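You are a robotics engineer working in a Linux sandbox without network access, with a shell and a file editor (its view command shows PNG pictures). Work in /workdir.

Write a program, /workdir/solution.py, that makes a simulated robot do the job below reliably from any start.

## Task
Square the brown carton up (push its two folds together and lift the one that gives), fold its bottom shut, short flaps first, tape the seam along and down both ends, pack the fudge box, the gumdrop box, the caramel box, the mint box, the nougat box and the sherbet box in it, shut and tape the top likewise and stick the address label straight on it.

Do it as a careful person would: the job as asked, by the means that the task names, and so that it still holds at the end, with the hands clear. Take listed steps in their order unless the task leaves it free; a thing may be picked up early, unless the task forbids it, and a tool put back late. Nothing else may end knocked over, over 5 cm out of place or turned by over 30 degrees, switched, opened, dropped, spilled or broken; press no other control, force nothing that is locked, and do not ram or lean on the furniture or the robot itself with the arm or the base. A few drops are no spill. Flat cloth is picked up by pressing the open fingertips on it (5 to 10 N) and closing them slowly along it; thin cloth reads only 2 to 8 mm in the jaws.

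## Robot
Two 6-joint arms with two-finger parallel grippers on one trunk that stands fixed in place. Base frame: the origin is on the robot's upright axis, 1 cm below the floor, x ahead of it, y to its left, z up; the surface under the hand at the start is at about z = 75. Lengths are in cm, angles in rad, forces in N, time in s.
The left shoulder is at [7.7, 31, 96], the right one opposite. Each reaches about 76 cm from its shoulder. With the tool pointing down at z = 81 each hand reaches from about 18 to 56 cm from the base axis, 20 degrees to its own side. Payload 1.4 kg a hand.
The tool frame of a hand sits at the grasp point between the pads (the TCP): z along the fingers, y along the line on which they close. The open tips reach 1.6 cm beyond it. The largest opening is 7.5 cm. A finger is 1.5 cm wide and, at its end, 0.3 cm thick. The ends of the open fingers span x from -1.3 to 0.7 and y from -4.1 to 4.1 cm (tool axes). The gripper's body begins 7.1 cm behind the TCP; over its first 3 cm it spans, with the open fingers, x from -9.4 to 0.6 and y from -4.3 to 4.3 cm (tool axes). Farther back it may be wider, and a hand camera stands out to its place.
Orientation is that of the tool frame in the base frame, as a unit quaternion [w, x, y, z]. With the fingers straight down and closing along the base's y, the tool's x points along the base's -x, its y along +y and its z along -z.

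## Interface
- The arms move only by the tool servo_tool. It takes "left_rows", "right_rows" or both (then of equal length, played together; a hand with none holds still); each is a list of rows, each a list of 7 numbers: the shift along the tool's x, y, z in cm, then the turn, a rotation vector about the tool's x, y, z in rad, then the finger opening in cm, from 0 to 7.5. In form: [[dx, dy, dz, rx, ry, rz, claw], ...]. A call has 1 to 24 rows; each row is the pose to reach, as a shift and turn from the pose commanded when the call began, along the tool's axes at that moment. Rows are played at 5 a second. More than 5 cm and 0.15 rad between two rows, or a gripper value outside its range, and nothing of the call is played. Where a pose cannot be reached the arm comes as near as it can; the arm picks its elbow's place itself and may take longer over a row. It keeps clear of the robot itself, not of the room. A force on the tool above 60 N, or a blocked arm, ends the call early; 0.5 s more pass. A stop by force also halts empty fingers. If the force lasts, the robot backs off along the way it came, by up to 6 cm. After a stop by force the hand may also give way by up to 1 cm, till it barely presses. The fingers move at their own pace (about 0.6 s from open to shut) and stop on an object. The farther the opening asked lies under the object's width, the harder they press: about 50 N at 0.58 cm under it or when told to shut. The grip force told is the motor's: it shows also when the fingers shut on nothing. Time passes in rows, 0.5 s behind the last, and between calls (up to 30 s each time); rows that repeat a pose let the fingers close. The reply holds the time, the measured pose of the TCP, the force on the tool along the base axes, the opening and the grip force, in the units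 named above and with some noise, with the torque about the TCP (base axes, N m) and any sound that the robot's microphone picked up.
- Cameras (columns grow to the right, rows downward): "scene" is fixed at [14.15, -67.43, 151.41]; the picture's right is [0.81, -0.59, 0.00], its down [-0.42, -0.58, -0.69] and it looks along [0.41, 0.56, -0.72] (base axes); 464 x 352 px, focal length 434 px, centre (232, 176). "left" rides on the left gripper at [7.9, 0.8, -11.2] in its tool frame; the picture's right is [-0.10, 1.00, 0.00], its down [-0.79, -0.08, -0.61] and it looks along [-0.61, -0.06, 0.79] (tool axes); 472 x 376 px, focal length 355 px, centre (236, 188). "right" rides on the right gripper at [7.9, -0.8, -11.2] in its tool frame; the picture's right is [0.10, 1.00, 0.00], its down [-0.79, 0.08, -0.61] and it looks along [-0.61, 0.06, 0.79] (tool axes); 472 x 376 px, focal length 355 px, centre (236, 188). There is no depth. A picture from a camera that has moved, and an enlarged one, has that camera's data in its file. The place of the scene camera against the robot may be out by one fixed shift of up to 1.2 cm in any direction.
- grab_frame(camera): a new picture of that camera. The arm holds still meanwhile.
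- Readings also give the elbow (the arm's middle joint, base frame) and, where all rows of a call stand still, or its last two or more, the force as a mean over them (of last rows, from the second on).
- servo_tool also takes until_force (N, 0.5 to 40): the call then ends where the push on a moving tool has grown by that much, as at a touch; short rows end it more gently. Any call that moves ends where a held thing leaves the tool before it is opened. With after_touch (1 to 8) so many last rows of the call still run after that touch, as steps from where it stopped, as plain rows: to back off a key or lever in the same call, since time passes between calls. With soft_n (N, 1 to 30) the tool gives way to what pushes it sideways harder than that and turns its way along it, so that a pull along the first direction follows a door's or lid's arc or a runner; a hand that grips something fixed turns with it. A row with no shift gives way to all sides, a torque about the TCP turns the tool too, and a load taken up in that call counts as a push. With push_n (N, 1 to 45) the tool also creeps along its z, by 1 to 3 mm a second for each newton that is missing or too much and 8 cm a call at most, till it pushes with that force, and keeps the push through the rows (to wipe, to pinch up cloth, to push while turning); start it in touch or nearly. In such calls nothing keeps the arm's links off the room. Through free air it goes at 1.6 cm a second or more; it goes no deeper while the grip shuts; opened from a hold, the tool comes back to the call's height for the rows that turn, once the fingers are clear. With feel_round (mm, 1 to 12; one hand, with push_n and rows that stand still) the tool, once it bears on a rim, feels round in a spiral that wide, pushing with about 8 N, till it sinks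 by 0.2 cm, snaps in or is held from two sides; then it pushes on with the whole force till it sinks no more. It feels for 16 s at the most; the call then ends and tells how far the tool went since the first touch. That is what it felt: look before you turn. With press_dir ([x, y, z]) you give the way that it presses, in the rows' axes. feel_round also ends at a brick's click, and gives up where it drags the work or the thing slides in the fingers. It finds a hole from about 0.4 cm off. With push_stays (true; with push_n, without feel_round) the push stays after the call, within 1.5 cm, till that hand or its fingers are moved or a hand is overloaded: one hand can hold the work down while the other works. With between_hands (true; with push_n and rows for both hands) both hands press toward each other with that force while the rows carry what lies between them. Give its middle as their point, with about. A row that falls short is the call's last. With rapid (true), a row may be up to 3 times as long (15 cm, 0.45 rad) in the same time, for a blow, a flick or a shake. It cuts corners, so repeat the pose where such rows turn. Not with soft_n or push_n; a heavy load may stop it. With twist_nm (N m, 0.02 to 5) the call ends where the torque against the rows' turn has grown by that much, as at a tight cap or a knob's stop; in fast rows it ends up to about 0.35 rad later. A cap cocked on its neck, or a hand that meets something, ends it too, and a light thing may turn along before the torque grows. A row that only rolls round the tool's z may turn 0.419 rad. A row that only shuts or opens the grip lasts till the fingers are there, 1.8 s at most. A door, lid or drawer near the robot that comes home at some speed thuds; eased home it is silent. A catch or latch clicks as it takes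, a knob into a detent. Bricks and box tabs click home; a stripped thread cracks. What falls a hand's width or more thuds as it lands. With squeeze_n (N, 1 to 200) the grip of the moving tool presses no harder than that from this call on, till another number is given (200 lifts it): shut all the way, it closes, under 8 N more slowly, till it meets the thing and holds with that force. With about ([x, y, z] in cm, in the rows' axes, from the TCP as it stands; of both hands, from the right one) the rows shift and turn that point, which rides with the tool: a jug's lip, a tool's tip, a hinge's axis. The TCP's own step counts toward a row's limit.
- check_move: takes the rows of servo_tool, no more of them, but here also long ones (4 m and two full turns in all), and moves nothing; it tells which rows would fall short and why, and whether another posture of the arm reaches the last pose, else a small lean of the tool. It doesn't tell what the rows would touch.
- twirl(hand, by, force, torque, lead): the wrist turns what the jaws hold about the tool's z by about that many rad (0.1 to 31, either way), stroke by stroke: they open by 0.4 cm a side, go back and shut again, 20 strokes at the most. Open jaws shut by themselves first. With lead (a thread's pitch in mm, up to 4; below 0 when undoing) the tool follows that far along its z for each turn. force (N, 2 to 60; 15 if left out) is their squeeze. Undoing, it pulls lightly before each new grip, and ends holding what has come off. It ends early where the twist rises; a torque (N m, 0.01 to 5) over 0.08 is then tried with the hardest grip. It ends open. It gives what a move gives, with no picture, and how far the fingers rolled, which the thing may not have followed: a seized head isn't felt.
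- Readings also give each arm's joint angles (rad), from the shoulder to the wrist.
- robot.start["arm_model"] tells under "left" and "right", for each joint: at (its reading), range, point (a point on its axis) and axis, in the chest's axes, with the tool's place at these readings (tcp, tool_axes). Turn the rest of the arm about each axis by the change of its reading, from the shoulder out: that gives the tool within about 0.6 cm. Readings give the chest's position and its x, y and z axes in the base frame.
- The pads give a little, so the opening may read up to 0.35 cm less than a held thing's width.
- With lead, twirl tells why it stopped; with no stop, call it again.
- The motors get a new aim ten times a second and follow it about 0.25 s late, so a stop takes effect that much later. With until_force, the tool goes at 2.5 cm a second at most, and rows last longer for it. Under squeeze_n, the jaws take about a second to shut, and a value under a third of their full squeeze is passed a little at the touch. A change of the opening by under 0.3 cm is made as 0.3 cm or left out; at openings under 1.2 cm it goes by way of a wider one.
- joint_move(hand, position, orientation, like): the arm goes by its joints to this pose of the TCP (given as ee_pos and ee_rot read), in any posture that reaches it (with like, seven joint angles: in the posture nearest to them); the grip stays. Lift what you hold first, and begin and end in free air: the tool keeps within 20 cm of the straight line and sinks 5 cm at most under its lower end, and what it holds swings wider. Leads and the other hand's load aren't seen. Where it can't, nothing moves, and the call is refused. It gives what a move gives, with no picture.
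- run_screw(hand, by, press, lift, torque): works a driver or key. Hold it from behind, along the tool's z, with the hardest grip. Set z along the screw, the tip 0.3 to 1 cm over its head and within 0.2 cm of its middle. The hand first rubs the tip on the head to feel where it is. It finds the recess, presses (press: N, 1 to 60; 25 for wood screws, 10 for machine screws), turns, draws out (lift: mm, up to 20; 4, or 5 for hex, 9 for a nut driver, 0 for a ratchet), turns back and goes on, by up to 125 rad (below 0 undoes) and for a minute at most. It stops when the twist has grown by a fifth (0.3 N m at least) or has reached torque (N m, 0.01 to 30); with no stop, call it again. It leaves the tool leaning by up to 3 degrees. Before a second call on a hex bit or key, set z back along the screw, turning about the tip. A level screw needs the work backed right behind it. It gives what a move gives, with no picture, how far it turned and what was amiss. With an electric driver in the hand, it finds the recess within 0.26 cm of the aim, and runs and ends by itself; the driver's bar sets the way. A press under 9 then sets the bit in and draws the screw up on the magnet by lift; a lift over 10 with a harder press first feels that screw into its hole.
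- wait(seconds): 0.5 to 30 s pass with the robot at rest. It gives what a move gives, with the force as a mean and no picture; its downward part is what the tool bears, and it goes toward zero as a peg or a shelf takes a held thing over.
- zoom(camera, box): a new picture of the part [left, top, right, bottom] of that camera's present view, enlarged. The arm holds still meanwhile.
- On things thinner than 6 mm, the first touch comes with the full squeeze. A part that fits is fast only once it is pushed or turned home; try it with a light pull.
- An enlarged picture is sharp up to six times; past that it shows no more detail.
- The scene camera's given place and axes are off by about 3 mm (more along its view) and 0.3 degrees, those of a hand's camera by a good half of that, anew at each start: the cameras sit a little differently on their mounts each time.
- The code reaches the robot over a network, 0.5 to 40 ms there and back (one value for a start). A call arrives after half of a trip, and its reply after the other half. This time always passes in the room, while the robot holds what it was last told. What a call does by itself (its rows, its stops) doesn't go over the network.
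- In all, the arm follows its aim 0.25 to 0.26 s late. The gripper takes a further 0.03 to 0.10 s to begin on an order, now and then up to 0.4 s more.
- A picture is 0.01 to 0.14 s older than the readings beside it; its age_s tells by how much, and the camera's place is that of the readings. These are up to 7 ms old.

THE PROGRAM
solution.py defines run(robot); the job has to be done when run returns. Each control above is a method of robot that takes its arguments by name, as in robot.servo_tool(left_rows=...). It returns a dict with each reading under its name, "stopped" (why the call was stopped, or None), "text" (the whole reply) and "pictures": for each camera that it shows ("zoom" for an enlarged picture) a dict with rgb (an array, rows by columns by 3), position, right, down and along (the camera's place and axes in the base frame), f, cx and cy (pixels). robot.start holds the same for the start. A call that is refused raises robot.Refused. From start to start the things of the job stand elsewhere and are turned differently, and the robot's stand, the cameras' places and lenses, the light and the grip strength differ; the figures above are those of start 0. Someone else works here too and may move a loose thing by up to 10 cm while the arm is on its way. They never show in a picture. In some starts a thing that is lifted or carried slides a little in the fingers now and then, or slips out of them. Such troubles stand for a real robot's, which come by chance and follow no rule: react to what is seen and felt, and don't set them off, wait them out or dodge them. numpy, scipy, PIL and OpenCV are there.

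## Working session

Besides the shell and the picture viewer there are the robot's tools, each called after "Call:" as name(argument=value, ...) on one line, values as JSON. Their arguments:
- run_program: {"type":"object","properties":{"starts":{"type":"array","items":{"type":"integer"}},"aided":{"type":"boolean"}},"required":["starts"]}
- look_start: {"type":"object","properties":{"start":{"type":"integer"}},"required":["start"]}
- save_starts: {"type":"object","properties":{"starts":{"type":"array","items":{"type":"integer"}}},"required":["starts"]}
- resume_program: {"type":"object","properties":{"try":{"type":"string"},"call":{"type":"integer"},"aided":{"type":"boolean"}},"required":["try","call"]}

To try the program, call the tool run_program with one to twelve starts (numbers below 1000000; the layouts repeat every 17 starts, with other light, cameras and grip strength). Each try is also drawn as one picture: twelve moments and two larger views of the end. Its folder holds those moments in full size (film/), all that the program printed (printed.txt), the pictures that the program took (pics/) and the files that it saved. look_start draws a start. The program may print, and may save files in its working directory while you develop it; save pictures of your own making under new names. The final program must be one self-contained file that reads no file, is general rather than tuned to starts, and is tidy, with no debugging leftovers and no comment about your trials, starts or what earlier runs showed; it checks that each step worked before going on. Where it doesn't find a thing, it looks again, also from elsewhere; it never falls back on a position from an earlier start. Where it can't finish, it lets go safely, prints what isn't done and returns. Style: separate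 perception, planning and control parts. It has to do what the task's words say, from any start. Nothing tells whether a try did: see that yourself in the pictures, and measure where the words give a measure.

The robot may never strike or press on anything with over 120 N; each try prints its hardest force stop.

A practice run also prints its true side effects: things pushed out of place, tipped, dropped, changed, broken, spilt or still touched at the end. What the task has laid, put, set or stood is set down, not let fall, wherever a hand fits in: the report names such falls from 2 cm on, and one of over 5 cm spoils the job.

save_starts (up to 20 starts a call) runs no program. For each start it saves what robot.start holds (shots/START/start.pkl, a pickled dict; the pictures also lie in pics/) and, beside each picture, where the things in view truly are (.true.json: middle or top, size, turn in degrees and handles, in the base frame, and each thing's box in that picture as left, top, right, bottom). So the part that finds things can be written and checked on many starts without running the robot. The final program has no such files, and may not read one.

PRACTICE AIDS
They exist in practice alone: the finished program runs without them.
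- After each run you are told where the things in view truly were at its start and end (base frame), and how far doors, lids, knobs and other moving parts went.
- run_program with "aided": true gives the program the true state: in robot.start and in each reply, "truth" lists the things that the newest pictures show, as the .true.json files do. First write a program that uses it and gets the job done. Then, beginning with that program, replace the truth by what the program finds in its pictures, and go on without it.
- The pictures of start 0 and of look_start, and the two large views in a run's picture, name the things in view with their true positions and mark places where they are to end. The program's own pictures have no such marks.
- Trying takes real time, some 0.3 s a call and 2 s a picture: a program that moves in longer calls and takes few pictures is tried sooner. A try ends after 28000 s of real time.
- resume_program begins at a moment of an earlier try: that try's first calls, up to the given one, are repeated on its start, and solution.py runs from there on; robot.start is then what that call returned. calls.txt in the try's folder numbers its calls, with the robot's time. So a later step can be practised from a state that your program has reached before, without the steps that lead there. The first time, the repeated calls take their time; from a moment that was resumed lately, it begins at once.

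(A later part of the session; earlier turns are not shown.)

Call:
run_program(starts=[158,159,160,161,162,163,164,165,166,167,168,169], aided=true)

```text
start 158: the program ran to its end; ended at 2036 s after 1139 calls; force stops 0; side effects: none; picture: runs/116_start158/film.png
truly, at the start (base frame, cm): brown carton middle [40.7, -2.2, 73.2], turned -99.0 degrees; fudge box middle [30.1, 22.3, 74.8], turned -6.0 degrees; brown carton inside top [36.3, -1.5, 81.9], turned -99.0 degrees; gumdrop box middle [50.8, 30.2, 74.5], turned 107.0 degrees; caramel box middle [59.4, 40.3, 74.7], turned -50.0 degrees; mint box middle [41.8, 18.7, 74.2], turned 125.0 degrees; nougat box middle [55.7, 12.1, 74.5], turned -103.0 degrees; sherbet box middle [64.6, 26.7, 74.6], turned -10.0 degrees; address label middle [59.1, -38.4, 80.5], turned -84.0 degrees; brown carton front bottom flap middle [31.4, -0.7, 73.2], turned to 0.0 degrees (shut 90.0, open 0.0); brown carton left bottom flap middle [32.4, 2.7, 73.9], turned to 0.0 degrees (shut 90.0, open 0.0); brown carton back bottom flap middle [28.7, -17.4, 74.2], turned to 0.0 degrees (shut 90.0, open 0.0); brown carton left wall middle [41.2, 1.3, 73.9], turned to 2.0 degrees (shut 90.0, open 0.0); brown carton right bottom flap middle [28.5, -21.0, 73.5], turned to -0.0 degrees (shut 90.0, open 0.0); brown carton back wall middle [37.9, -19.0, 74.2], turned to 178.0 degrees (shut 90.0, open 0.0); brown carton right wall middle [37.4, -22.5, 73.5], turned to 2.0 degrees (shut 90.0, open 0.0)
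truly, at the end (base frame, cm): brown carton middle [51.6, 0.6, 78.3], turned -36.0 degrees; address label middle [43.8, -10.1, 83.5], turned 52.0 degrees
truly, parts that move: brown carton front bottom flap turns from 90 (shut) to 0 (open) degrees: 0 at the start, -2.2 to 90.5 on the way, 90 at the end; brown carton left bottom flap turns from 90 (shut) to 0 (open) degrees: 0 at the start, -0.4 to 162.9 on the way, 89.7 at the end; brown carton back bottom flap turns from 90 (shut) to 0 (open) degrees: 0 at the start, -23 to 90.5 on the way, 90 at the end; brown carton left wall turns from 90 (shut) to 0 (open) degrees: 2 at the start, 2 to 107.1 on the way, 90.6 at the end; brown carton right bottom flap turns from 90 (shut) to 0 (open) degrees: -0 at the start, -0.1 to 155.7 on the way, 89.7 at the end; brown carton back wall turns from 90 (shut) to 0 (open) degrees: 178 at the start, 45 to 178 on the way, 89.4 at the end; brown carton right wall turns from 90 (shut) to 0 (open) degrees: 2 at the start, 2 to 135 on the way, 90.6 at the end; brown carton left top flap turns from 90 (shut) to 0 (open) degrees: 0 at the start, -34.3 to 135.2 on the way, 90 at the end
END  T(46.5,-6.3,-36) t0 c91 bt90 ft90 lt90 rt90 label [ 0.  -4.5  5.3] -2.4 [83.5, 83.6] gun (array([0.1, 0.2, 0. ]), 2.0)

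start 159: the program ran to its end; ended at 2087 s after 1167 calls; force stops 0; side effects: none; picture: runs/116_start159/film.png
truly, at the start (base frame, cm): brown carton middle [45.2, -4.4, 74.2], turned -111.0 degrees; fudge box middle [27.3, 17.7, 75.6], turned -115.0 degrees; brown carton inside top [41.0, -2.8, 82.8], turned -111.0 degrees; gumdrop box middle [29.5, 27.8, 75.3], turned -112.0 degrees; caramel box middle [41.0, 22.1, 75.5], turned -98.0 degrees; mint box middle [63.0, 19.7, 75.0], turned -176.0 degrees; nougat box middle [50.8, 17.8, 75.3], turned -84.0 degrees; sherbet box middle [41.2, 35.2, 75.4], turned 2.0 degrees; address label middle [64.1, -36.0, 81.5], turned -113.0 degrees; brown carton back bottom flap middle [30.4, -16.9, 75.1], turned to 0.0 degrees (shut 90.0, open 0.0); brown carton right bottom flap middle [29.5, -20.4, 74.5], turned to -0.0 degrees (shut 90.0, open 0.0); brown carton front bottom flap middle [36.4, -1.0, 74.2], turned to 0.0 degrees (shut 90.0, open 0.0); brown carton left bottom flap middle [38.0, 2.1, 74.8], turned to 0.0 degrees (shut 90.0, open 0.0); brown carton back wall middle [39.2, -20.3, 75.1], turned to 178.0 degrees (shut 90.0, open 0.0); brown carton right wall middle [37.9, -23.6, 74.5], turned to 2.0 degrees (shut 90.0, open 0.0); brown carton left wall middle [46.4, -1.1, 74.8], turned to 2.0 degrees (shut 90.0, open 0.0)
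truly, at the end (base frame, cm): brown carton middle [53.4, -0.9, 79.2], turned -40.0 degrees; address label middle [45.5, -11.4, 84.5], turned -130.0 degrees
truly, parts that move: brown carton back bottom flap turns from 90 (shut) to 0 (open) degrees: 0 at the start, -25.1 to 90.6 on the way, 90 at the end; brown carton right bottom flap turns from 90 (shut) to 0 (open) degrees: -0 at the start, -0 to 159.6 on the way, 89.7 at the end; brown carton front bottom flap turns from 90 (shut) to 0 (open) degrees: 0 at the start, -3.5 to 90.5 on the way, 90 at the end; brown carton left bottom flap turns from 90 (shut) to 0 (open) degrees: 0 at the start, 0 to 161.2 on the way, 89.7 at the end; brown carton back wall turns from 90 (shut) to 0 (open) degrees: 178 at the start, 45 to 178 on the way, 91.5 at the end; brown carton right wall turns from 90 (shut) to 0 (open) degrees: 2 at the start, 2 to 135 on the way, 88.5 at the end; brown carton left wall turns from 90 (shut) to 0 (open) degrees: 2 at the start, 2 to 108.6 on the way, 88.5 at the end; brown carton left top flap turns from 90 (shut) to 0 (open) degrees: 0 at the start, -33.3 to 150.8 on the way, 90.3 at the end
END  T(48.2,-7.5,-40) t0 c88 bt90 ft90 lt90 rt90 label [ 0.4 -4.4  5.3] -0.3 [84.4, 84.5] gun (array([0. , 0.4, 0. ]), 3.0)

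start 160: the program ran to its end; ended at 187 s after 90 calls; force stops 0; side effects: none; picture: runs/116_start160/film.png
truly, at the start (base frame, cm): brown carton middle [28.9, -15.3, 74.8], turned -89.0 degrees; fudge box middle [22.8, 5.4, 76.4], turned -159.0 degrees; brown carton inside top [24.5, -15.4, 83.5], turned -89.0 degrees; gumdrop box middle [23.9, 26.9, 76.1], turned 160.0 degrees; caramel box middle [33.2, 12.0, 76.3], turned 81.0 degrees; mint box middle [51.0, -12.5, 75.8], turned 180.0 degrees; nougat box middle [58.4, 13.0, 76.1], turned 2.0 degrees; sherbet box middle [39.7, 26.7, 76.2], turned 22.0 degrees; address label middle [49.4, -45.4, 82.2], turned -94.0 degrees; brown carton left wall middle [28.9, -11.8, 75.5], turned to 2.0 degrees (shut 90.0, open 0.0); brown carton left top flap middle [37.9, -11.7, 75.5], turned to 0.0 degrees (shut 90.0, open 0.0); brown carton left bottom flap middle [19.9, -12.0, 75.5], turned to 0.0 degrees (shut 90.0, open 0.0); brown carton front top flap middle [38.3, -15.2, 74.8], turned to 0.0 degrees (shut 90.0, open 0.0); brown carton front bottom flap middle [19.6, -15.5, 74.8], turned to 0.0 degrees (shut 90.0, open 0.0); brown carton back wall middle [29.2, -32.3, 75.8], turned to 178.0 degrees (shut 90.0, open 0.0); brown carton back top flap middle [38.6, -32.2, 75.8], turned to 0.0 degrees (shut 90.0, open 0.0)
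truly, at the end (base frame, cm): brown carton middle [28.9, -15.3, 74.8], turned -89.0 degrees; fudge box middle [22.8, 5.4, 76.4], turned -159.0 degrees; brown carton inside top [24.5, -15.4, 83.5], turned -89.0 degrees; gumdrop box middle [23.9, 26.9, 76.1], turned 160.0 degrees; caramel box middle [33.2, 12.0, 76.3], turned 81.0 degrees; mint box middle [51.0, -12.5, 75.8], turned 180.0 degrees; nougat box middle [58.4, 13.0, 76.1], turned 2.0 degrees; sherbet box middle [39.7, 26.7, 76.2], turned 22.0 degrees; address label middle [49.4, -45.4, 82.2], turned -94.0 degrees; brown carton right bottom flap middle [20.3, -36.0, 75.1], turned to -0.0 degrees (shut 90.0, open 0.0); brown carton back bottom flap middle [19.8, -32.5, 75.8], turned to 0.0 degrees (shut 90.0, open 0.0)
truly, parts that move: brown carton left wall turns from 90 (shut) to 0 (open) degrees: 2 at the start, 2 to 2 on the way, 2 at the end; brown carton left top flap turns from 90 (shut) to 0 (open) degrees: 0 at the start, 0 to 0 on the way, 0 at the end; brown carton left bottom flap turns from 90 (shut) to 0 (open) degrees: 0 at the start, 0 to 0 on the way, 0 at the end; brown carton front top flap turns from 90 (shut) to 0 (open) degrees: 0 at the start, 0 to 0 on the way, 0 at the end; brown carton front bottom flap turns from 90 (shut) to 0 (open) degrees: 0 at the start, 0 to 0 on the way, 0 at the end; brown carton back wall turns from 90 (shut) to 0 (open) degrees: 178 at the start, 178 to 178 on the way, 178 at the end; brown carton back top flap turns from 90 (shut) to 0 (open) degrees: 0 at the start, 0 to 0 on the way, 0 at the end; brown carton right bottom flap turns from 90 (shut) to 0 (open) degrees: -0 at the start, -0 to -0 on the way, -0 at the end
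FAILED look over the table 90 Trouble('not found: mint') survey:2204 < g:3442 < survey:2472 < _sv:3569 < run:3543

start 161: the program ran to its end; ended at 2121 s after 1343 calls; force stops 0; side effects: caramel box was let fall 4 cm into its place; picture: runs/116_start161/film.png
truly, at the start (base frame, cm): fudge box middle [23.4, 3.3, 76.7], turned 134.0 degrees; brown carton inside top [33.3, -17.4, 83.7], turned -105.0 degrees; gumdrop box middle [29.7, 22.9, 76.4], turned -74.0 degrees; caramel box middle [46.5, 6.9, 76.6], turned 166.0 degrees; mint box middle [59.2, -0.8, 76.0], turned 99.0 degrees; nougat box middle [60.5, -10.2, 76.4], turned -6.0 degrees; sherbet box middle [32.9, 12.5, 76.5], turned 89.0 degrees; address label middle [58.2, -50.6, 82.4], turned -132.0 degrees; brown carton left wall middle [38.5, -15.1, 75.7], turned to 2.0 degrees (shut 90.0, open 0.0); brown carton front bottom flap middle [28.5, -16.1, 75.0], turned to 0.0 degrees (shut 90.0, open 0.0); brown carton left bottom flap middle [29.8, -12.8, 75.7], turned to 0.0 degrees (shut 90.0, open 0.0); brown carton back wall middle [33.1, -34.9, 76.0], turned to 178.0 degrees (shut 90.0, open 0.0); brown carton back bottom flap middle [24.1, -32.5, 76.0], turned to 0.0 degrees (shut 90.0, open 0.0); brown carton front top flap middle [46.6, -21.0, 75.0], turned to 0.0 degrees (shut 90.0, open 0.0); brown carton left top flap middle [47.2, -17.5, 75.7], turned to 0.0 degrees (shut 90.0, open 0.0); brown carton right wall middle [32.2, -38.3, 75.3], turned to 2.0 degrees (shut 90.0, open 0.0)
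truly, at the end (base frame, cm): brown carton middle [48.9, 0.0, 80.1], turned -40.0 degrees; address label middle [58.2, -50.6, 82.4], turned -132.0 degrees; brown carton right wall middle [52.9, -14.6, 80.1], turned to 88.4 degrees (shut 90.0, open 0.0); brown carton back top flap middle [40.9, -10.3, 85.1], turned to 90.3 degrees (shut 90.0, open 0.0); brown carton left top flap middle [37.5, -1.7, 84.7], turned to 91.1 degrees (shut 90.0, open 0.0); brown carton back wall middle [38.1, -13.6, 80.1], turned to 91.6 degrees (shut 90.0, open 0.0); brown carton left wall middle [34.1, 1.0, 80.1], turned to 88.4 degrees (shut 90.0, open 0.0); label feeder middle [60.2, -52.3, 78.6], turned -132.0 degrees; brown carton front top flap middle [46.1, -3.3, 85.1], turned to 90.3 degrees (shut 90.0, open 0.0); leaflet middle [75.4, -17.9, 88.1], turned -95.0 degrees; red tape gun middle [30.7, -62.9, 77.7], turned 13.0 degrees
truly, parts that move: brown carton left wall turns from 90 (shut) to 0 (open) degrees: 2 at the start, 2 to 133.4 on the way, 88.4 at the end; brown carton front bottom flap turns from 90 (shut) to 0 (open) degrees: 0 at the start, -3.2 to 90.4 on the way, 90 at the end; brown carton left bottom flap turns from 90 (shut) to 0 (open) degrees: 0 at the start, -0.5 to 159.3 on the way, 89.7 at the end; brown carton back wall turns from 90 (shut) to 0 (open) degrees: 178 at the start, 45 to 178 on the way, 91.6 at the end; brown carton back bottom flap turns from 90 (shut) to 0 (open) degrees: 0 at the start, -22.6 to 90.4 on the way, 90 at the end; brown carton front top flap turns from 90 (shut) to 0 (open) degrees: 0 at the start, -25.4 to 90.3 on the way, 90.3 at the end; brown carton left top flap turns from 90 (shut) to 0 (open) degrees: 0 at the start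, -34 to 151.9 on the way, 91.1 at the end; brown carton right wall turns from 90 (shut) to 0 (open) degrees: 2 at the start, 2 to 135 on the way, 88.4 at the end
120 Trying again: a move was cut short (stopped in row 5 (left hand): the held thing left the tool; the commanded pose is now the measured one)
971 Trying again: the mint box has been moved
1310 Trying again: there is no way to bring the label onto the carton
1324 Trying again: there is no way to bring the label onto the carton
1338 Trying again: there is no way to bring the label onto the carton
FAILED stick the label on 1342 NoWay('there is no way to bring the label onto the carton') plan_labelling:1886 < stick_label:3324 < <lambda>:2423 < until:2411 < until:2418

start 162: the program ran to its end; ended at 2204 s after 1265 calls; force stops 0; side effects: none; picture: runs/116_start162/film.png
truly, at the start (base frame, cm): fudge box middle [37.1, 10.5, 75.2], turned 0.0 degrees; brown carton inside top [43.0, -7.5, 82.3], turned -95.0 degrees; gumdrop box middle [39.6, 21.1, 74.9], turned -3.0 degrees; caramel box middle [49.8, 20.9, 75.1], turned 105.0 degrees; mint box middle [71.9, 11.1, 74.6], turned -58.0 degrees; nougat box middle [51.1, 11.0, 74.9], turned 88.0 degrees; sherbet box middle [52.2, 33.8, 75.0], turned -160.0 degrees; address label middle [70.2, -36.0, 81.0], turned -91.0 degrees; brown carton front bottom flap middle [38.1, -7.1, 73.6], turned to 0.0 degrees (shut 90.0, open 0.0); brown carton left bottom flap middle [38.8, -3.6, 74.3], turned to 0.0 degrees (shut 90.0, open 0.0); brown carton back bottom flap middle [36.6, -24.0, 74.6], turned to 0.0 degrees (shut 90.0, open 0.0); brown carton right bottom flap middle [36.7, -27.5, 73.9], turned to -0.0 degrees (shut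 90.0, open 0.0); brown carton left wall middle [47.7, -4.4, 74.3], turned to 2.0 degrees (shut 90.0, open 0.0); brown carton back wall middle [46.0, -24.8, 74.6], turned to 178.0 degrees (shut 90.0, open 0.0); brown carton right wall middle [45.7, -28.3, 73.9], turned to 2.0 degrees (shut 90.0, open 0.0); brown carton front top flap middle [56.8, -8.7, 73.6], turned to 0.0 degrees (shut 90.0, open 0.0)
truly, at the end (base frame, cm): brown carton middle [48.9, 2.7, 78.7], turned -37.0 degrees; address label middle [41.5, -7.3, 83.9], turned 56.0 degrees
truly, parts that move: brown carton front bottom flap turns from 90 (shut) to 0 (open) degrees: 0 at the start, -20.1 to 90.4 on the way, 90 at the end; brown carton left bottom flap turns from 90 (shut) to 0 (open) degrees: 0 at the start, -1.3 to 158.5 on the way, 89.7 at the end; brown carton back bottom flap turns from 90 (shut) to 0 (open) degrees: 0 at the start, -21 to 90.6 on the way, 90 at the end; brown carton right bottom flap turns from 90 (shut) to 0 (open) degrees: -0 at the start, -0.2 to 158 on the way, 89.7 at the end; brown carton left wall turns from 90 (shut) to 0 (open) degrees: 2 at the start, 2 to 107.6 on the way, 88.7 at the end; brown carton back wall turns from 90 (shut) to 0 (open) degrees: 178 at the start, 45 to 178 on the way, 91.3 at the end; brown carton right wall turns from 90 (shut) to 0 (open) degrees: 2 at the start, 2 to 135 on the way, 88.7 at the end; brown carton front top flap turns from 90 (shut) to 0 (open) degrees: 0 at the start, -17 to 90.4 on the way, 90.1 at the end
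684 Trying again: a move was cut short (stopped in row 3 (left hand): the held thing left the tool; the commanded pose is now the measured one)
END  T(43.9,-4.1,-36) t0 c89 bt90 ft90 lt92 rt90 label [-0.2 -3.7  5.2] 2.5 [83.9, 84.0] gun (array([ 0. , -0.3,  0. ]), 3.0)

start 163: the program ran to its end; ended at 2253 s after 1230 calls; force stops 0; side effects: none; picture: runs/116_start163/film.png
truly, at the start (base frame, cm): fudge box middle [37.3, 8.0, 76.7], turned 7.0 degrees; brown carton inside top [45.6, -10.2, 83.8], turned -115.0 degrees; gumdrop box middle [36.5, 21.6, 76.4], turned 91.0 degrees; caramel box middle [63.6, 17.1, 76.6], turned -15.0 degrees; mint box middle [58.9, 7.8, 76.1], turned 107.0 degrees; nougat box middle [70.7, -17.5, 76.4], turned -102.0 degrees; sherbet box middle [52.7, 21.5, 76.5], turned -107.0 degrees; address label middle [70.2, -50.8, 82.5], turned -69.0 degrees; brown carton back bottom flap middle [33.9, -23.5, 76.1], turned to 0.0 degrees (shut 90.0, open 0.0); brown carton front bottom flap middle [41.2, -8.1, 75.1], turned to 0.0 degrees (shut 90.0, open 0.0); brown carton left bottom flap middle [43.0, -5.1, 75.8], turned to 0.0 degrees (shut 90.0, open 0.0); brown carton back wall middle [42.4, -27.5, 76.1], turned to 178.0 degrees (shut 90.0, open 0.0); brown carton left wall middle [51.1, -9.0, 75.8], turned to 2.0 degrees (shut 90.0, open 0.0); brown carton back top flap middle [50.9, -31.5, 76.1], turned to 0.0 degrees (shut 90.0, open 0.0); brown carton front top flap middle [58.1, -16.1, 75.1], turned to 0.0 degrees (shut 90.0, open 0.0); brown carton left top flap middle [59.3, -12.8, 75.8], turned to 0.0 degrees (shut 90.0, open 0.0)
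truly, at the end (base frame, cm): brown carton middle [50.4, -0.3, 80.2], turned -33.0 degrees; address label middle [43.7, -11.0, 85.4], turned 56.0 degrees
truly, parts that move: brown carton back bottom flap turns from 90 (shut) to 0 (open) degrees: 0 at the start, -20.9 to 90.5 on the way, 90 at the end; brown carton front bottom flap turns from 90 (shut) to 0 (open) degrees: 0 at the start, -3 to 90.5 on the way, 90 at the end; brown carton left bottom flap turns from 90 (shut) to 0 (open) degrees: 0 at the start, -0.1 to 163.3 on the way, 89.7 at the end; brown carton back wall turns from 90 (shut) to 0 (open) degrees: 178 at the start, 45 to 178 on the way, 89.5 at the end; brown carton left wall turns from 90 (shut) to 0 (open) degrees: 2 at the start, 2 to 112.2 on the way, 90.5 at the end; brown carton back top flap turns from 90 (shut) to 0 (open) degrees: 0 at the start, -0.2 to 90.3 on the way, 90.3 at the end; brown carton front top flap turns from 90 (shut) to 0 (open) degrees: 0 at the start, -20.7 to 90.3 on the way, 89.8 at the end; brown carton left top flap turns from 90 (shut) to 0 (open) degrees: 0 at the start, -35.4 to 135.8 on the way, 90 at the end
END  T(45.4,-7.7,-34) t0 c90 bt90 ft90 lt90 label [ 0.4 -3.9  5.2] -0.6 [85.4, 85.5] gun (array([0.4, 0.2, 0. ]), 0.0)

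start 164: the program ran to its end; ended at 2353 s after 1319 calls; force stops 0; side effects: none; picture: runs/116_start164/film.png
truly, at the start (base frame, cm): brown carton middle [30.4, -11.6, 74.4], turned -94.0 degrees; fudge box middle [28.5, 24.2, 75.8], turned 90.0 degrees; brown carton inside top [25.9, -11.3, 83.1], turned -94.0 degrees; gumdrop box middle [47.1, 22.3, 75.6], turned -13.0 degrees; caramel box middle [51.7, -19.5, 75.7], turned 85.0 degrees; mint box middle [56.7, 6.0, 75.3], turned -159.0 degrees; nougat box middle [55.8, 17.9, 75.6], turned 116.0 degrees; sherbet box middle [56.7, -3.8, 75.6], turned -142.0 degrees; brown carton back wall middle [29.2, -28.6, 75.4], turned to 178.0 degrees (shut 90.0, open 0.0); brown carton back top flap middle [38.6, -29.2, 75.4], turned to 0.0 degrees (shut 90.0, open 0.0); brown carton front top flap middle [39.7, -12.3, 74.4], turned to 0.0 degrees (shut 90.0, open 0.0); brown carton back bottom flap middle [19.9, -27.9, 75.4], turned to 0.0 degrees (shut 90.0, open 0.0); brown carton left wall middle [30.6, -8.1, 75.1], turned to 2.0 degrees (shut 90.0, open 0.0); brown carton left top flap middle [39.6, -8.7, 75.1], turned to 0.0 degrees (shut 90.0, open 0.0); brown carton left bottom flap middle [21.6, -7.5, 75.1], turned to 0.0 degrees (shut 90.0, open 0.0); brown carton front bottom flap middle [21.0, -11.0, 74.4], turned to 0.0 degrees (shut 90.0, open 0.0)
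truly, at the end (base frame, cm): brown carton middle [50.3, -9.2, 79.5], turned -44.0 degrees; address label middle [47.3, -13.0, 84.7], turned 43.0 degrees
truly, parts that move: brown carton back wall turns from 90 (shut) to 0 (open) degrees: 178 at the start, 45 to 178 on the way, 91 at the end; brown carton back top flap turns from 90 (shut) to 0 (open) degrees: 0 at the start, -0.1 to 90.3 on the way, 89.8 at the end; brown carton front top flap turns from 90 (shut) to 0 (open) degrees: 0 at the start, -15.3 to 90.5 on the way, 90.2 at the end; brown carton back bottom flap turns from 90 (shut) to 0 (open) degrees: 0 at the start, -23.4 to 90.4 on the way, 90 at the end; brown carton left wall turns from 90 (shut) to 0 (open) degrees: 2 at the start, 2 to 107.6 on the way, 89 at the end; brown carton left top flap turns from 90 (shut) to 0 (open) degrees: 0 at the start, -33.3 to 160.3 on the way, 95.5 at the end; brown carton left bottom flap turns from 90 (shut) to 0 (open) degrees: 0 at the start, 0 to 156.3 on the way, 89.7 at the end; brown carton front bottom flap turns from 90 (shut) to 0 (open) degrees: 0 at the start, -20.3 to 90.4 on the way, 90 at the end
98 Trying again: the fudge box has been moved
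707 Trying again: the fudge box is not well in the hand
END  T(43.9,-15.7,-44) t0 c89 bt90 ft90 lt96 label [0.3 3.9 5.2] -2.9 [84.7, 84.8] gun (array([ 0.9, -0.1,  0. ]), 1.0)

start 165: the program ran to its end; ended at 2315 s after 1312 calls; force stops 0; side effects: none; picture: runs/116_start165/film.png
truly, at the start (base frame, cm): brown carton middle [34.1, -14.7, 74.4], turned -96.0 degrees; fudge box middle [34.0, 10.4, 75.9], turned 105.0 degrees; brown carton inside top [29.7, -14.2, 83.1], turned -96.0 degrees; gumdrop box middle [49.0, 21.6, 75.6], turned -122.0 degrees; caramel box middle [59.3, -8.4, 75.8], turned -159.0 degrees; mint box middle [60.1, 9.9, 75.3], turned -52.0 degrees; nougat box middle [27.5, 20.9, 75.6], turned 156.0 degrees; sherbet box middle [51.2, 4.9, 75.7], turned 179.0 degrees; address label middle [48.0, -51.9, 81.7], turned -96.0 degrees; brown carton back wall middle [32.2, -31.5, 75.4], turned to 178.0 degrees (shut 90.0, open 0.0); brown carton left wall middle [34.5, -11.2, 75.1], turned to 2.0 degrees (shut 90.0, open 0.0); brown carton back bottom flap middle [22.9, -30.5, 75.4], turned to 0.0 degrees (shut 90.0, open 0.0); brown carton front bottom flap middle [24.8, -13.6, 74.4], turned to 0.0 degrees (shut 90.0, open 0.0); brown carton left bottom flap middle [25.6, -10.2, 75.1], turned to 0.0 degrees (shut 90.0, open 0.0); brown carton back top flap middle [41.5, -32.6, 75.4], turned to 0.0 degrees (shut 90.0, open 0.0); brown carton front top flap middle [43.5, -15.7, 74.4], turned to 0.0 degrees (shut 90.0, open 0.0)
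truly, at the end (base frame, cm): brown carton middle [47.9, 1.3, 79.4], turned -38.0 degrees; address label middle [40.3, -8.9, 84.7], turned 53.0 degrees
truly, parts that move: brown carton back wall turns from 90 (shut) to 0 (open) degrees: 178 at the start, 45 to 178 on the way, 91.2 at the end; brown carton left wall turns from 90 (shut) to 0 (open) degrees: 2 at the start, 2 to 108.7 on the way, 88.8 at the end; brown carton back bottom flap turns from 90 (shut) to 0 (open) degrees: 0 at the start, -22.3 to 90.4 on the way, 90 at the end; brown carton front bottom flap turns from 90 (shut) to 0 (open) degrees: 0 at the start, -4.5 to 90.5 on the way, 90 at the end; brown carton left bottom flap turns from 90 (shut) to 0 (open) degrees: 0 at the start, -1.1 to 159.4 on the way, 89.7 at the end; brown carton back top flap turns from 90 (shut) to 0 (open) degrees: 0 at the start, -0.7 to 90.3 on the way, 90.2 at the end; brown carton front top flap turns from 90 (shut) to 0 (open) degrees: 0 at the start, -17.3 to 90.4 on the way, 89.9 at the end; brown carton left top flap turns from 90 (shut) to 0 (open) degrees: 0 at the start, -34.5 to 155.4 on the way, 92.7 at the end
98 Trying again: the nougat box has been moved
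315 Trying again: a move was cut short (stopped in row 4 (left hand): the held thing left the tool; the commanded pose is now the measured one)
END  T(43.3,-5.0,-38) t0 c89 bt90 ft90 lt93 label [ 0.1 -4.   5.3] 1.0 [84.7, 84.7] gun (array([0.2, 0.3, 0. ]), 0.0)

start 166: the program ran to its end; ended at 2378 s after 1335 calls; force stops 0; side effects: none; picture: runs/116_start166/film.png
truly, at the start (base frame, cm): brown carton middle [40.6, -4.5, 73.3], turned -95.0 degrees; fudge box middle [58.2, 24.9, 74.7], turned 73.0 degrees; brown carton inside top [36.2, -4.1, 81.9], turned -95.0 degrees; gumdrop box middle [30.4, 27.7, 74.4], turned 48.0 degrees; caramel box middle [35.7, 16.3, 74.6], turned -63.0 degrees; mint box middle [46.1, 28.1, 74.2], turned 93.0 degrees; nougat box middle [65.1, 12.2, 74.4], turned 136.0 degrees; sherbet box middle [58.8, -7.6, 74.5], turned -169.0 degrees; address label middle [55.5, -41.4, 80.6], turned -95.0 degrees; brown carton left bottom flap middle [32.0, -0.2, 74.0], turned to 0.0 degrees (shut 90.0, open 0.0); brown carton front bottom flap middle [31.3, -3.7, 73.3], turned to 0.0 degrees (shut 90.0, open 0.0); brown carton back bottom flap middle [29.8, -20.6, 74.2], turned to 0.0 degrees (shut 90.0, open 0.0); brown carton back wall middle [39.2, -21.4, 74.2], turned to 178.0 degrees (shut 90.0, open 0.0); brown carton left wall middle [40.9, -1.0, 74.0], turned to 2.0 degrees (shut 90.0, open 0.0); brown carton right bottom flap middle [29.9, -24.1, 73.6], turned to -0.0 degrees (shut 90.0, open 0.0); brown carton right wall middle [38.9, -24.9, 73.6], turned to 2.0 degrees (shut 90.0, open 0.0)
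truly, at the end (base frame, cm): brown carton middle [50.6, 0.9, 78.3], turned -34.0 degrees; address label middle [44.1, -9.0, 83.6], turned 58.0 degrees
truly, parts that move: brown carton left bottom flap turns from 90 (shut) to 0 (open) degrees: 0 at the start, -0.7 to 159 on the way, 89.7 at the end; brown carton front bottom flap turns from 90 (shut) to 0 (open) degrees: 0 at the start, -2.8 to 90.4 on the way, 90 at the end; brown carton back bottom flap turns from 90 (shut) to 0 (open) degrees: 0 at the start, -23.2 to 90.4 on the way, 90 at the end; brown carton back wall turns from 90 (shut) to 0 (open) degrees: 178 at the start, 45 to 178 on the way, 91.3 at the end; brown carton left wall turns from 90 (shut) to 0 (open) degrees: 2 at the start, 2 to 112 on the way, 88.7 at the end; brown carton right bottom flap turns from 90 (shut) to 0 (open) degrees: -0 at the start, -0.2 to 154.8 on the way, 89.7 at the end; brown carton right wall turns from 90 (shut) to 0 (open) degrees: 2 at the start, 2 to 135 on the way, 88.7 at the end; brown carton left top flap turns from 90 (shut) to 0 (open) degrees: 0 at the start, -34.2 to 157.1 on the way, 93 at the end
134 Trying again: the caramel box has been moved
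286 Trying again: a move was cut short (stopped in row 3 (left hand): the held thing left the tool; the commanded pose is now the measured one)
854 Trying again: a move was cut short (stopped in row 4 (left hand): the held thing left the tool; the commanded pose is now the measured one)
887 Trying again: a move was cut short (stopped in row 4 (left hand): the held thing left the tool; the commanded pose is now the measured one)
END  T(45.9,-6.1,-34) t0 c89 bt90 ft90 lt93 rt90 label [-0.  -3.1  5.3] 2.2 [83.5, 83.6] gun (array([0.2, 0.4, 0. ]), 3.0)

start 167: the program ran to its end; ended at 2191 s after 1183 calls; force stops 0; side effects: none; picture: runs/116_start167/film.png
truly, at the start (base frame, cm): brown carton middle [48.8, -2.9, 74.6], turned -87.0 degrees; fudge box middle [53.2, 22.4, 76.0], turned -127.0 degrees; brown carton inside top [44.4, -3.1, 83.3], turned -87.0 degrees; gumdrop box middle [42.6, 36.7, 75.8], turned -137.0 degrees; caramel box middle [61.4, 36.7, 76.0], turned -79.0 degrees; mint box middle [39.3, 25.2, 75.5], turned -94.0 degrees; nougat box middle [67.9, 14.8, 75.8], turned -3.0 degrees; sherbet box middle [72.3, 2.1, 75.9], turned -174.0 degrees; address label middle [68.4, -37.6, 82.0], turned -87.0 degrees; brown carton front bottom flap middle [39.4, -3.3, 74.6], turned to 0.0 degrees (shut 90.0, open 0.0); brown carton left bottom flap middle [39.7, 0.2, 75.3], turned to 0.0 degrees (shut 90.0, open 0.0); brown carton back bottom flap middle [40.2, -20.3, 75.6], turned to 0.0 degrees (shut 90.0, open 0.0); brown carton right bottom flap middle [40.8, -23.8, 74.9], turned to -0.0 degrees (shut 90.0, open 0.0); brown carton left wall middle [48.7, 0.6, 75.3], turned to 2.0 degrees (shut 90.0, open 0.0); brown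 carton back wall middle [49.6, -19.9, 75.6], turned to 178.0 degrees (shut 90.0, open 0.0); brown carton right wall middle [49.7, -23.4, 74.9], turned to 2.0 degrees (shut 90.0, open 0.0)
truly, at the end (base frame, cm): brown carton middle [53.4, -2.3, 79.7], turned -38.0 degrees; address label middle [46.4, -12.7, 84.9], turned 52.0 degrees
truly, parts that move: brown carton front bottom flap turns from 90 (shut) to 0 (open) degrees: 0 at the start, -9.4 to 90.6 on the way, 90 at the end; brown carton left bottom flap turns from 90 (shut) to 0 (open) degrees: 0 at the start, -1.3 to 158.5 on the way, 89.7 at the end; brown carton back bottom flap turns from 90 (shut) to 0 (open) degrees: 0 at the start, -19.9 to 90.5 on the way, 90 at the end; brown carton right bottom flap turns from 90 (shut) to 0 (open) degrees: -0 at the start, -0.1 to 160.3 on the way, 89.7 at the end; brown carton left wall turns from 90 (shut) to 0 (open) degrees: 2 at the start, 2 to 109.8 on the way, 89.1 at the end; brown carton back wall turns from 90 (shut) to 0 (open) degrees: 178 at the start, 45 to 178 on the way, 90.9 at the end; brown carton right wall turns from 90 (shut) to 0 (open) degrees: 2 at the start, 2 to 135 on the way, 89.1 at the end; brown carton left top flap turns from 90 (shut) to 0 (open) degrees: 0 at the start, -33.4 to 160.1 on the way, 96.2 at the end
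END  T(48.7,-9.0,-39) t0 c89 bt90 ft90 lt96 rt90 label [ 0.8 -3.8  5.2] 0.1 [84.9, 85.0] gun (array([0. , 0.1, 0. ]), 0.0)

start 168: the program ran to its end; ended at 1487 s after 892 calls; force stops 0; side effects: parcel right top is still touched; parcel gumdrops was dropped, not set down; gumdrop box was let fall 19 cm into its place; nougat box was let fall 3 cm into its place; picture: runs/116_start168/film.png
truly, at the start (base frame, cm): brown carton middle [33.2, 3.5, 74.8], turned -82.0 degrees; fudge box middle [32.3, 29.4, 76.3], turned -21.0 degrees; brown carton inside top [28.8, 2.9, 83.4], turned -82.0 degrees; gumdrop box middle [52.6, 30.8, 76.0], turned 96.0 degrees; caramel box middle [68.1, 30.2, 76.2], turned -135.0 degrees; mint box middle [42.2, 23.6, 75.7], turned -89.0 degrees; nougat box middle [39.2, 41.5, 76.0], turned 2.0 degrees; sherbet box middle [62.8, -7.2, 76.1], turned -81.0 degrees; address label middle [59.9, -27.1, 82.1], turned -75.0 degrees; brown carton front bottom flap middle [23.9, 2.2, 74.8], turned to 0.0 degrees (shut 90.0, open 0.0); brown carton left bottom flap middle [23.8, 5.7, 75.4], turned to 0.0 degrees (shut 90.0, open 0.0); brown carton back bottom flap middle [26.3, -14.7, 75.7], turned to 0.0 degrees (shut 90.0, open 0.0); brown carton left wall middle [32.7, 7.0, 75.4], turned to 2.0 degrees (shut 90.0, open 0.0); brown carton back wall middle [35.6, -13.3, 75.7], turned to 178.0 degrees (shut 90.0, open 0.0); brown carton left top flap middle [41.6, 8.2, 75.4], turned to 0.0 degrees (shut 90.0, open 0.0); brown carton front top flap middle [42.5, 4.8, 74.8], turned to 0.0 degrees (shut 90.0, open 0.0)
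truly, at the end (base frame, cm): brown carton middle [49.5, 2.1, 79.8], turned -43.0 degrees; fudge box middle [51.5, -7.0, 77.1], turned -132.0 degrees; gumdrop box middle [41.3, -6.4, 77.7], turned -41.0 degrees; caramel box middle [39.8, -10.1, 77.7], turned -41.0 degrees; mint box middle [47.6, -12.1, 76.4], turned -137.0 degrees; sherbet box middle [51.4, -7.6, 80.4], turned -133.0 degrees; address label middle [59.9, -27.1, 82.1], turned -75.0 degrees; brown carton right top flap middle [49.5, -9.9, 84.0], turned to 97.1 degrees (shut 90.0, open 0.0); brown carton right wall middle [52.7, -12.8, 79.8], turned to 87.8 degrees (shut 90.0, open 0.0); brown carton back top flap middle [38.1, -11.0, 89.2], turned to 0.6 degrees (shut 90.0, open 0.0); brown carton back wall middle [38.1, -11.0, 79.8], turned to 92.2 degrees (shut 90.0, open 0.0); brown carton right bottom flap middle [49.4, -9.9, 75.1], turned to 89.7 degrees (shut 90.0, open 0.0); brown carton front bottom flap middle [46.5, -1.0, 74.8], turned to 90.0 degrees (shut 90.0, open 0.0); brown carton left top flap middle [37.9, 1.2, 85.9], turned to 70.4 degrees (shut 90.0, open 0.0); brown carton front top flap middle [49.7, 2.4, 89.2], turned to -4.7 degrees (shut 90.0, open 0.0); brown carton left bottom flap middle [38.1, 1.0, 75.1], turned to 89.7 degrees (shut 90.0, open 0.0)
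truly, parts that move: brown carton front bottom flap turns from 90 (shut) to 0 (open) degrees: 0 at the start, -20.9 to 90.4 on the way, 90 at the end; brown carton left bottom flap turns from 90 (shut) to 0 (open) degrees: 0 at the start, 0 to 159.8 on the way, 89.7 at the end; brown carton back bottom flap turns from 90 (shut) to 0 (open) degrees: 0 at the start, -22.8 to 90.5 on the way, 90 at the end; brown carton left wall turns from 90 (shut) to 0 (open) degrees: 2 at the start, 2 to 107.7 on the way, 87.8 at the end; brown carton back wall turns from 90 (shut) to 0 (open) degrees: 178 at the start, 45 to 178 on the way, 92.2 at the end; brown carton left top flap turns from 90 (shut) to 0 (open) degrees: 0 at the start, -34.2 to 116.9 on the way, 70.4 at the end; brown carton front top flap turns from 90 (shut) to 0 (open) degrees: 0 at the start, -22.1 to 1.4 on the way, -4.7 at the end; brown carton back top flap turns from 90 (shut) to 0 (open) degrees: 0 at the start, 0 to 1.8 on the way, 0.6 at the end
602 Trying again: DEV DROP
FAILED fold the short top flaps 891 Trouble('it did not work in several tries') until:2418 < shape:2757 < fold_short_top_flaps:3115 < run:3543

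start 169: the program ran to its end; ended at 2194 s after 1236 calls; force stops 0; side effects: parcel caramels was dropped, not set down; caramel box was let fall 18 cm into its place; mint box was let fall 5 cm into its place; picture: runs/116_start169/film.png
truly, at the start (base frame, cm): brown carton middle [40.2, -1.2, 73.9], turned -80.0 degrees; fudge box middle [34.8, 20.0, 75.5], turned -2.0 degrees; brown carton inside top [35.8, -1.9, 82.6], turned -80.0 degrees; gumdrop box middle [50.8, 34.1, 75.2], turned -110.0 degrees; caramel box middle [60.0, 11.3, 75.4], turned -106.0 degrees; mint box middle [45.3, 17.8, 74.9], turned -117.0 degrees; nougat box middle [57.4, 23.6, 75.2], turned -157.0 degrees; sherbet box middle [64.0, -6.2, 75.3], turned 159.0 degrees; address label middle [65.3, -45.4, 81.3], turned -66.0 degrees; brown carton front bottom flap middle [31.0, -2.8, 73.9], turned to 0.0 degrees (shut 90.0, open 0.0); brown carton left bottom flap middle [30.8, 0.8, 74.6], turned to 0.0 degrees (shut 90.0, open 0.0); brown carton back bottom flap middle [33.9, -19.5, 74.9], turned to 0.0 degrees (shut 90.0, open 0.0); brown carton left wall middle [39.6, 2.3, 74.6], turned to 2.0 degrees (shut 90.0, open 0.0); brown carton back wall middle [43.1, -17.9, 74.9], turned to 178.0 degrees (shut 90.0, open 0.0); brown carton front top flap middle [49.5, 0.4, 73.9], turned to 0.0 degrees (shut 90.0, open 0.0); brown carton left top flap middle [48.5, 3.8, 74.6], turned to 0.0 degrees (shut 90.0, open 0.0)
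truly, at the end (base frame, cm): brown carton middle [50.0, 0.3, 79.0], turned -34.0 degrees; address label middle [42.5, -10.3, 84.2], turned 57.0 degrees
truly, parts that move: brown carton front bottom flap turns from 90 (shut) to 0 (open) degrees: 0 at the start, -19.3 to 90.7 on the way, 90 at the end; brown carton left bottom flap turns from 90 (shut) to 0 (open) degrees: 0 at the start, -0.6 to 159.6 on the way, 89.7 at the end; brown carton back bottom flap turns from 90 (shut) to 0 (open) degrees: 0 at the start, -22 to 90.7 on the way, 90 at the end; brown carton left wall turns from 90 (shut) to 0 (open) degrees: 2 at the start, 2 to 107.1 on the way, 89.4 at the end; brown carton back wall turns from 90 (shut) to 0 (open) degrees: 178 at the start, 45 to 178 on the way, 90.6 at the end; brown carton front top flap turns from 90 (shut) to 0 (open) degrees: 0 at the start, -16.4 to 90.6 on the way, 89.8 at the end; brown carton left top flap turns from 90 (shut) to 0 (open) degrees: 0 at the start, -33.5 to 157.4 on the way, 94.4 at the end; brown carton back top flap turns from 90 (shut) to 0 (open) degrees: 0 at the start, 0 to 90.3 on the way, 90.2 at the end
710 Trying again: DEV DROP
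767 Trying again: a goal is out of the left arm's reach
777 Trying again: a goal is out of the left arm's reach
787 Trying again: a goal is out of the left arm's reach
797 Trying again: a goal is out of the left arm's reach
809 Trying again: the nougat box has been moved
END  T(45.7,-7.1,-35) t0 c89 bt90 ft90 lt94 label [-0.3 -4.3  5.2] 1.4 [84.2, 84.3] gun (array([ 0.7, -0.3,  0. ]), -1.0)
```

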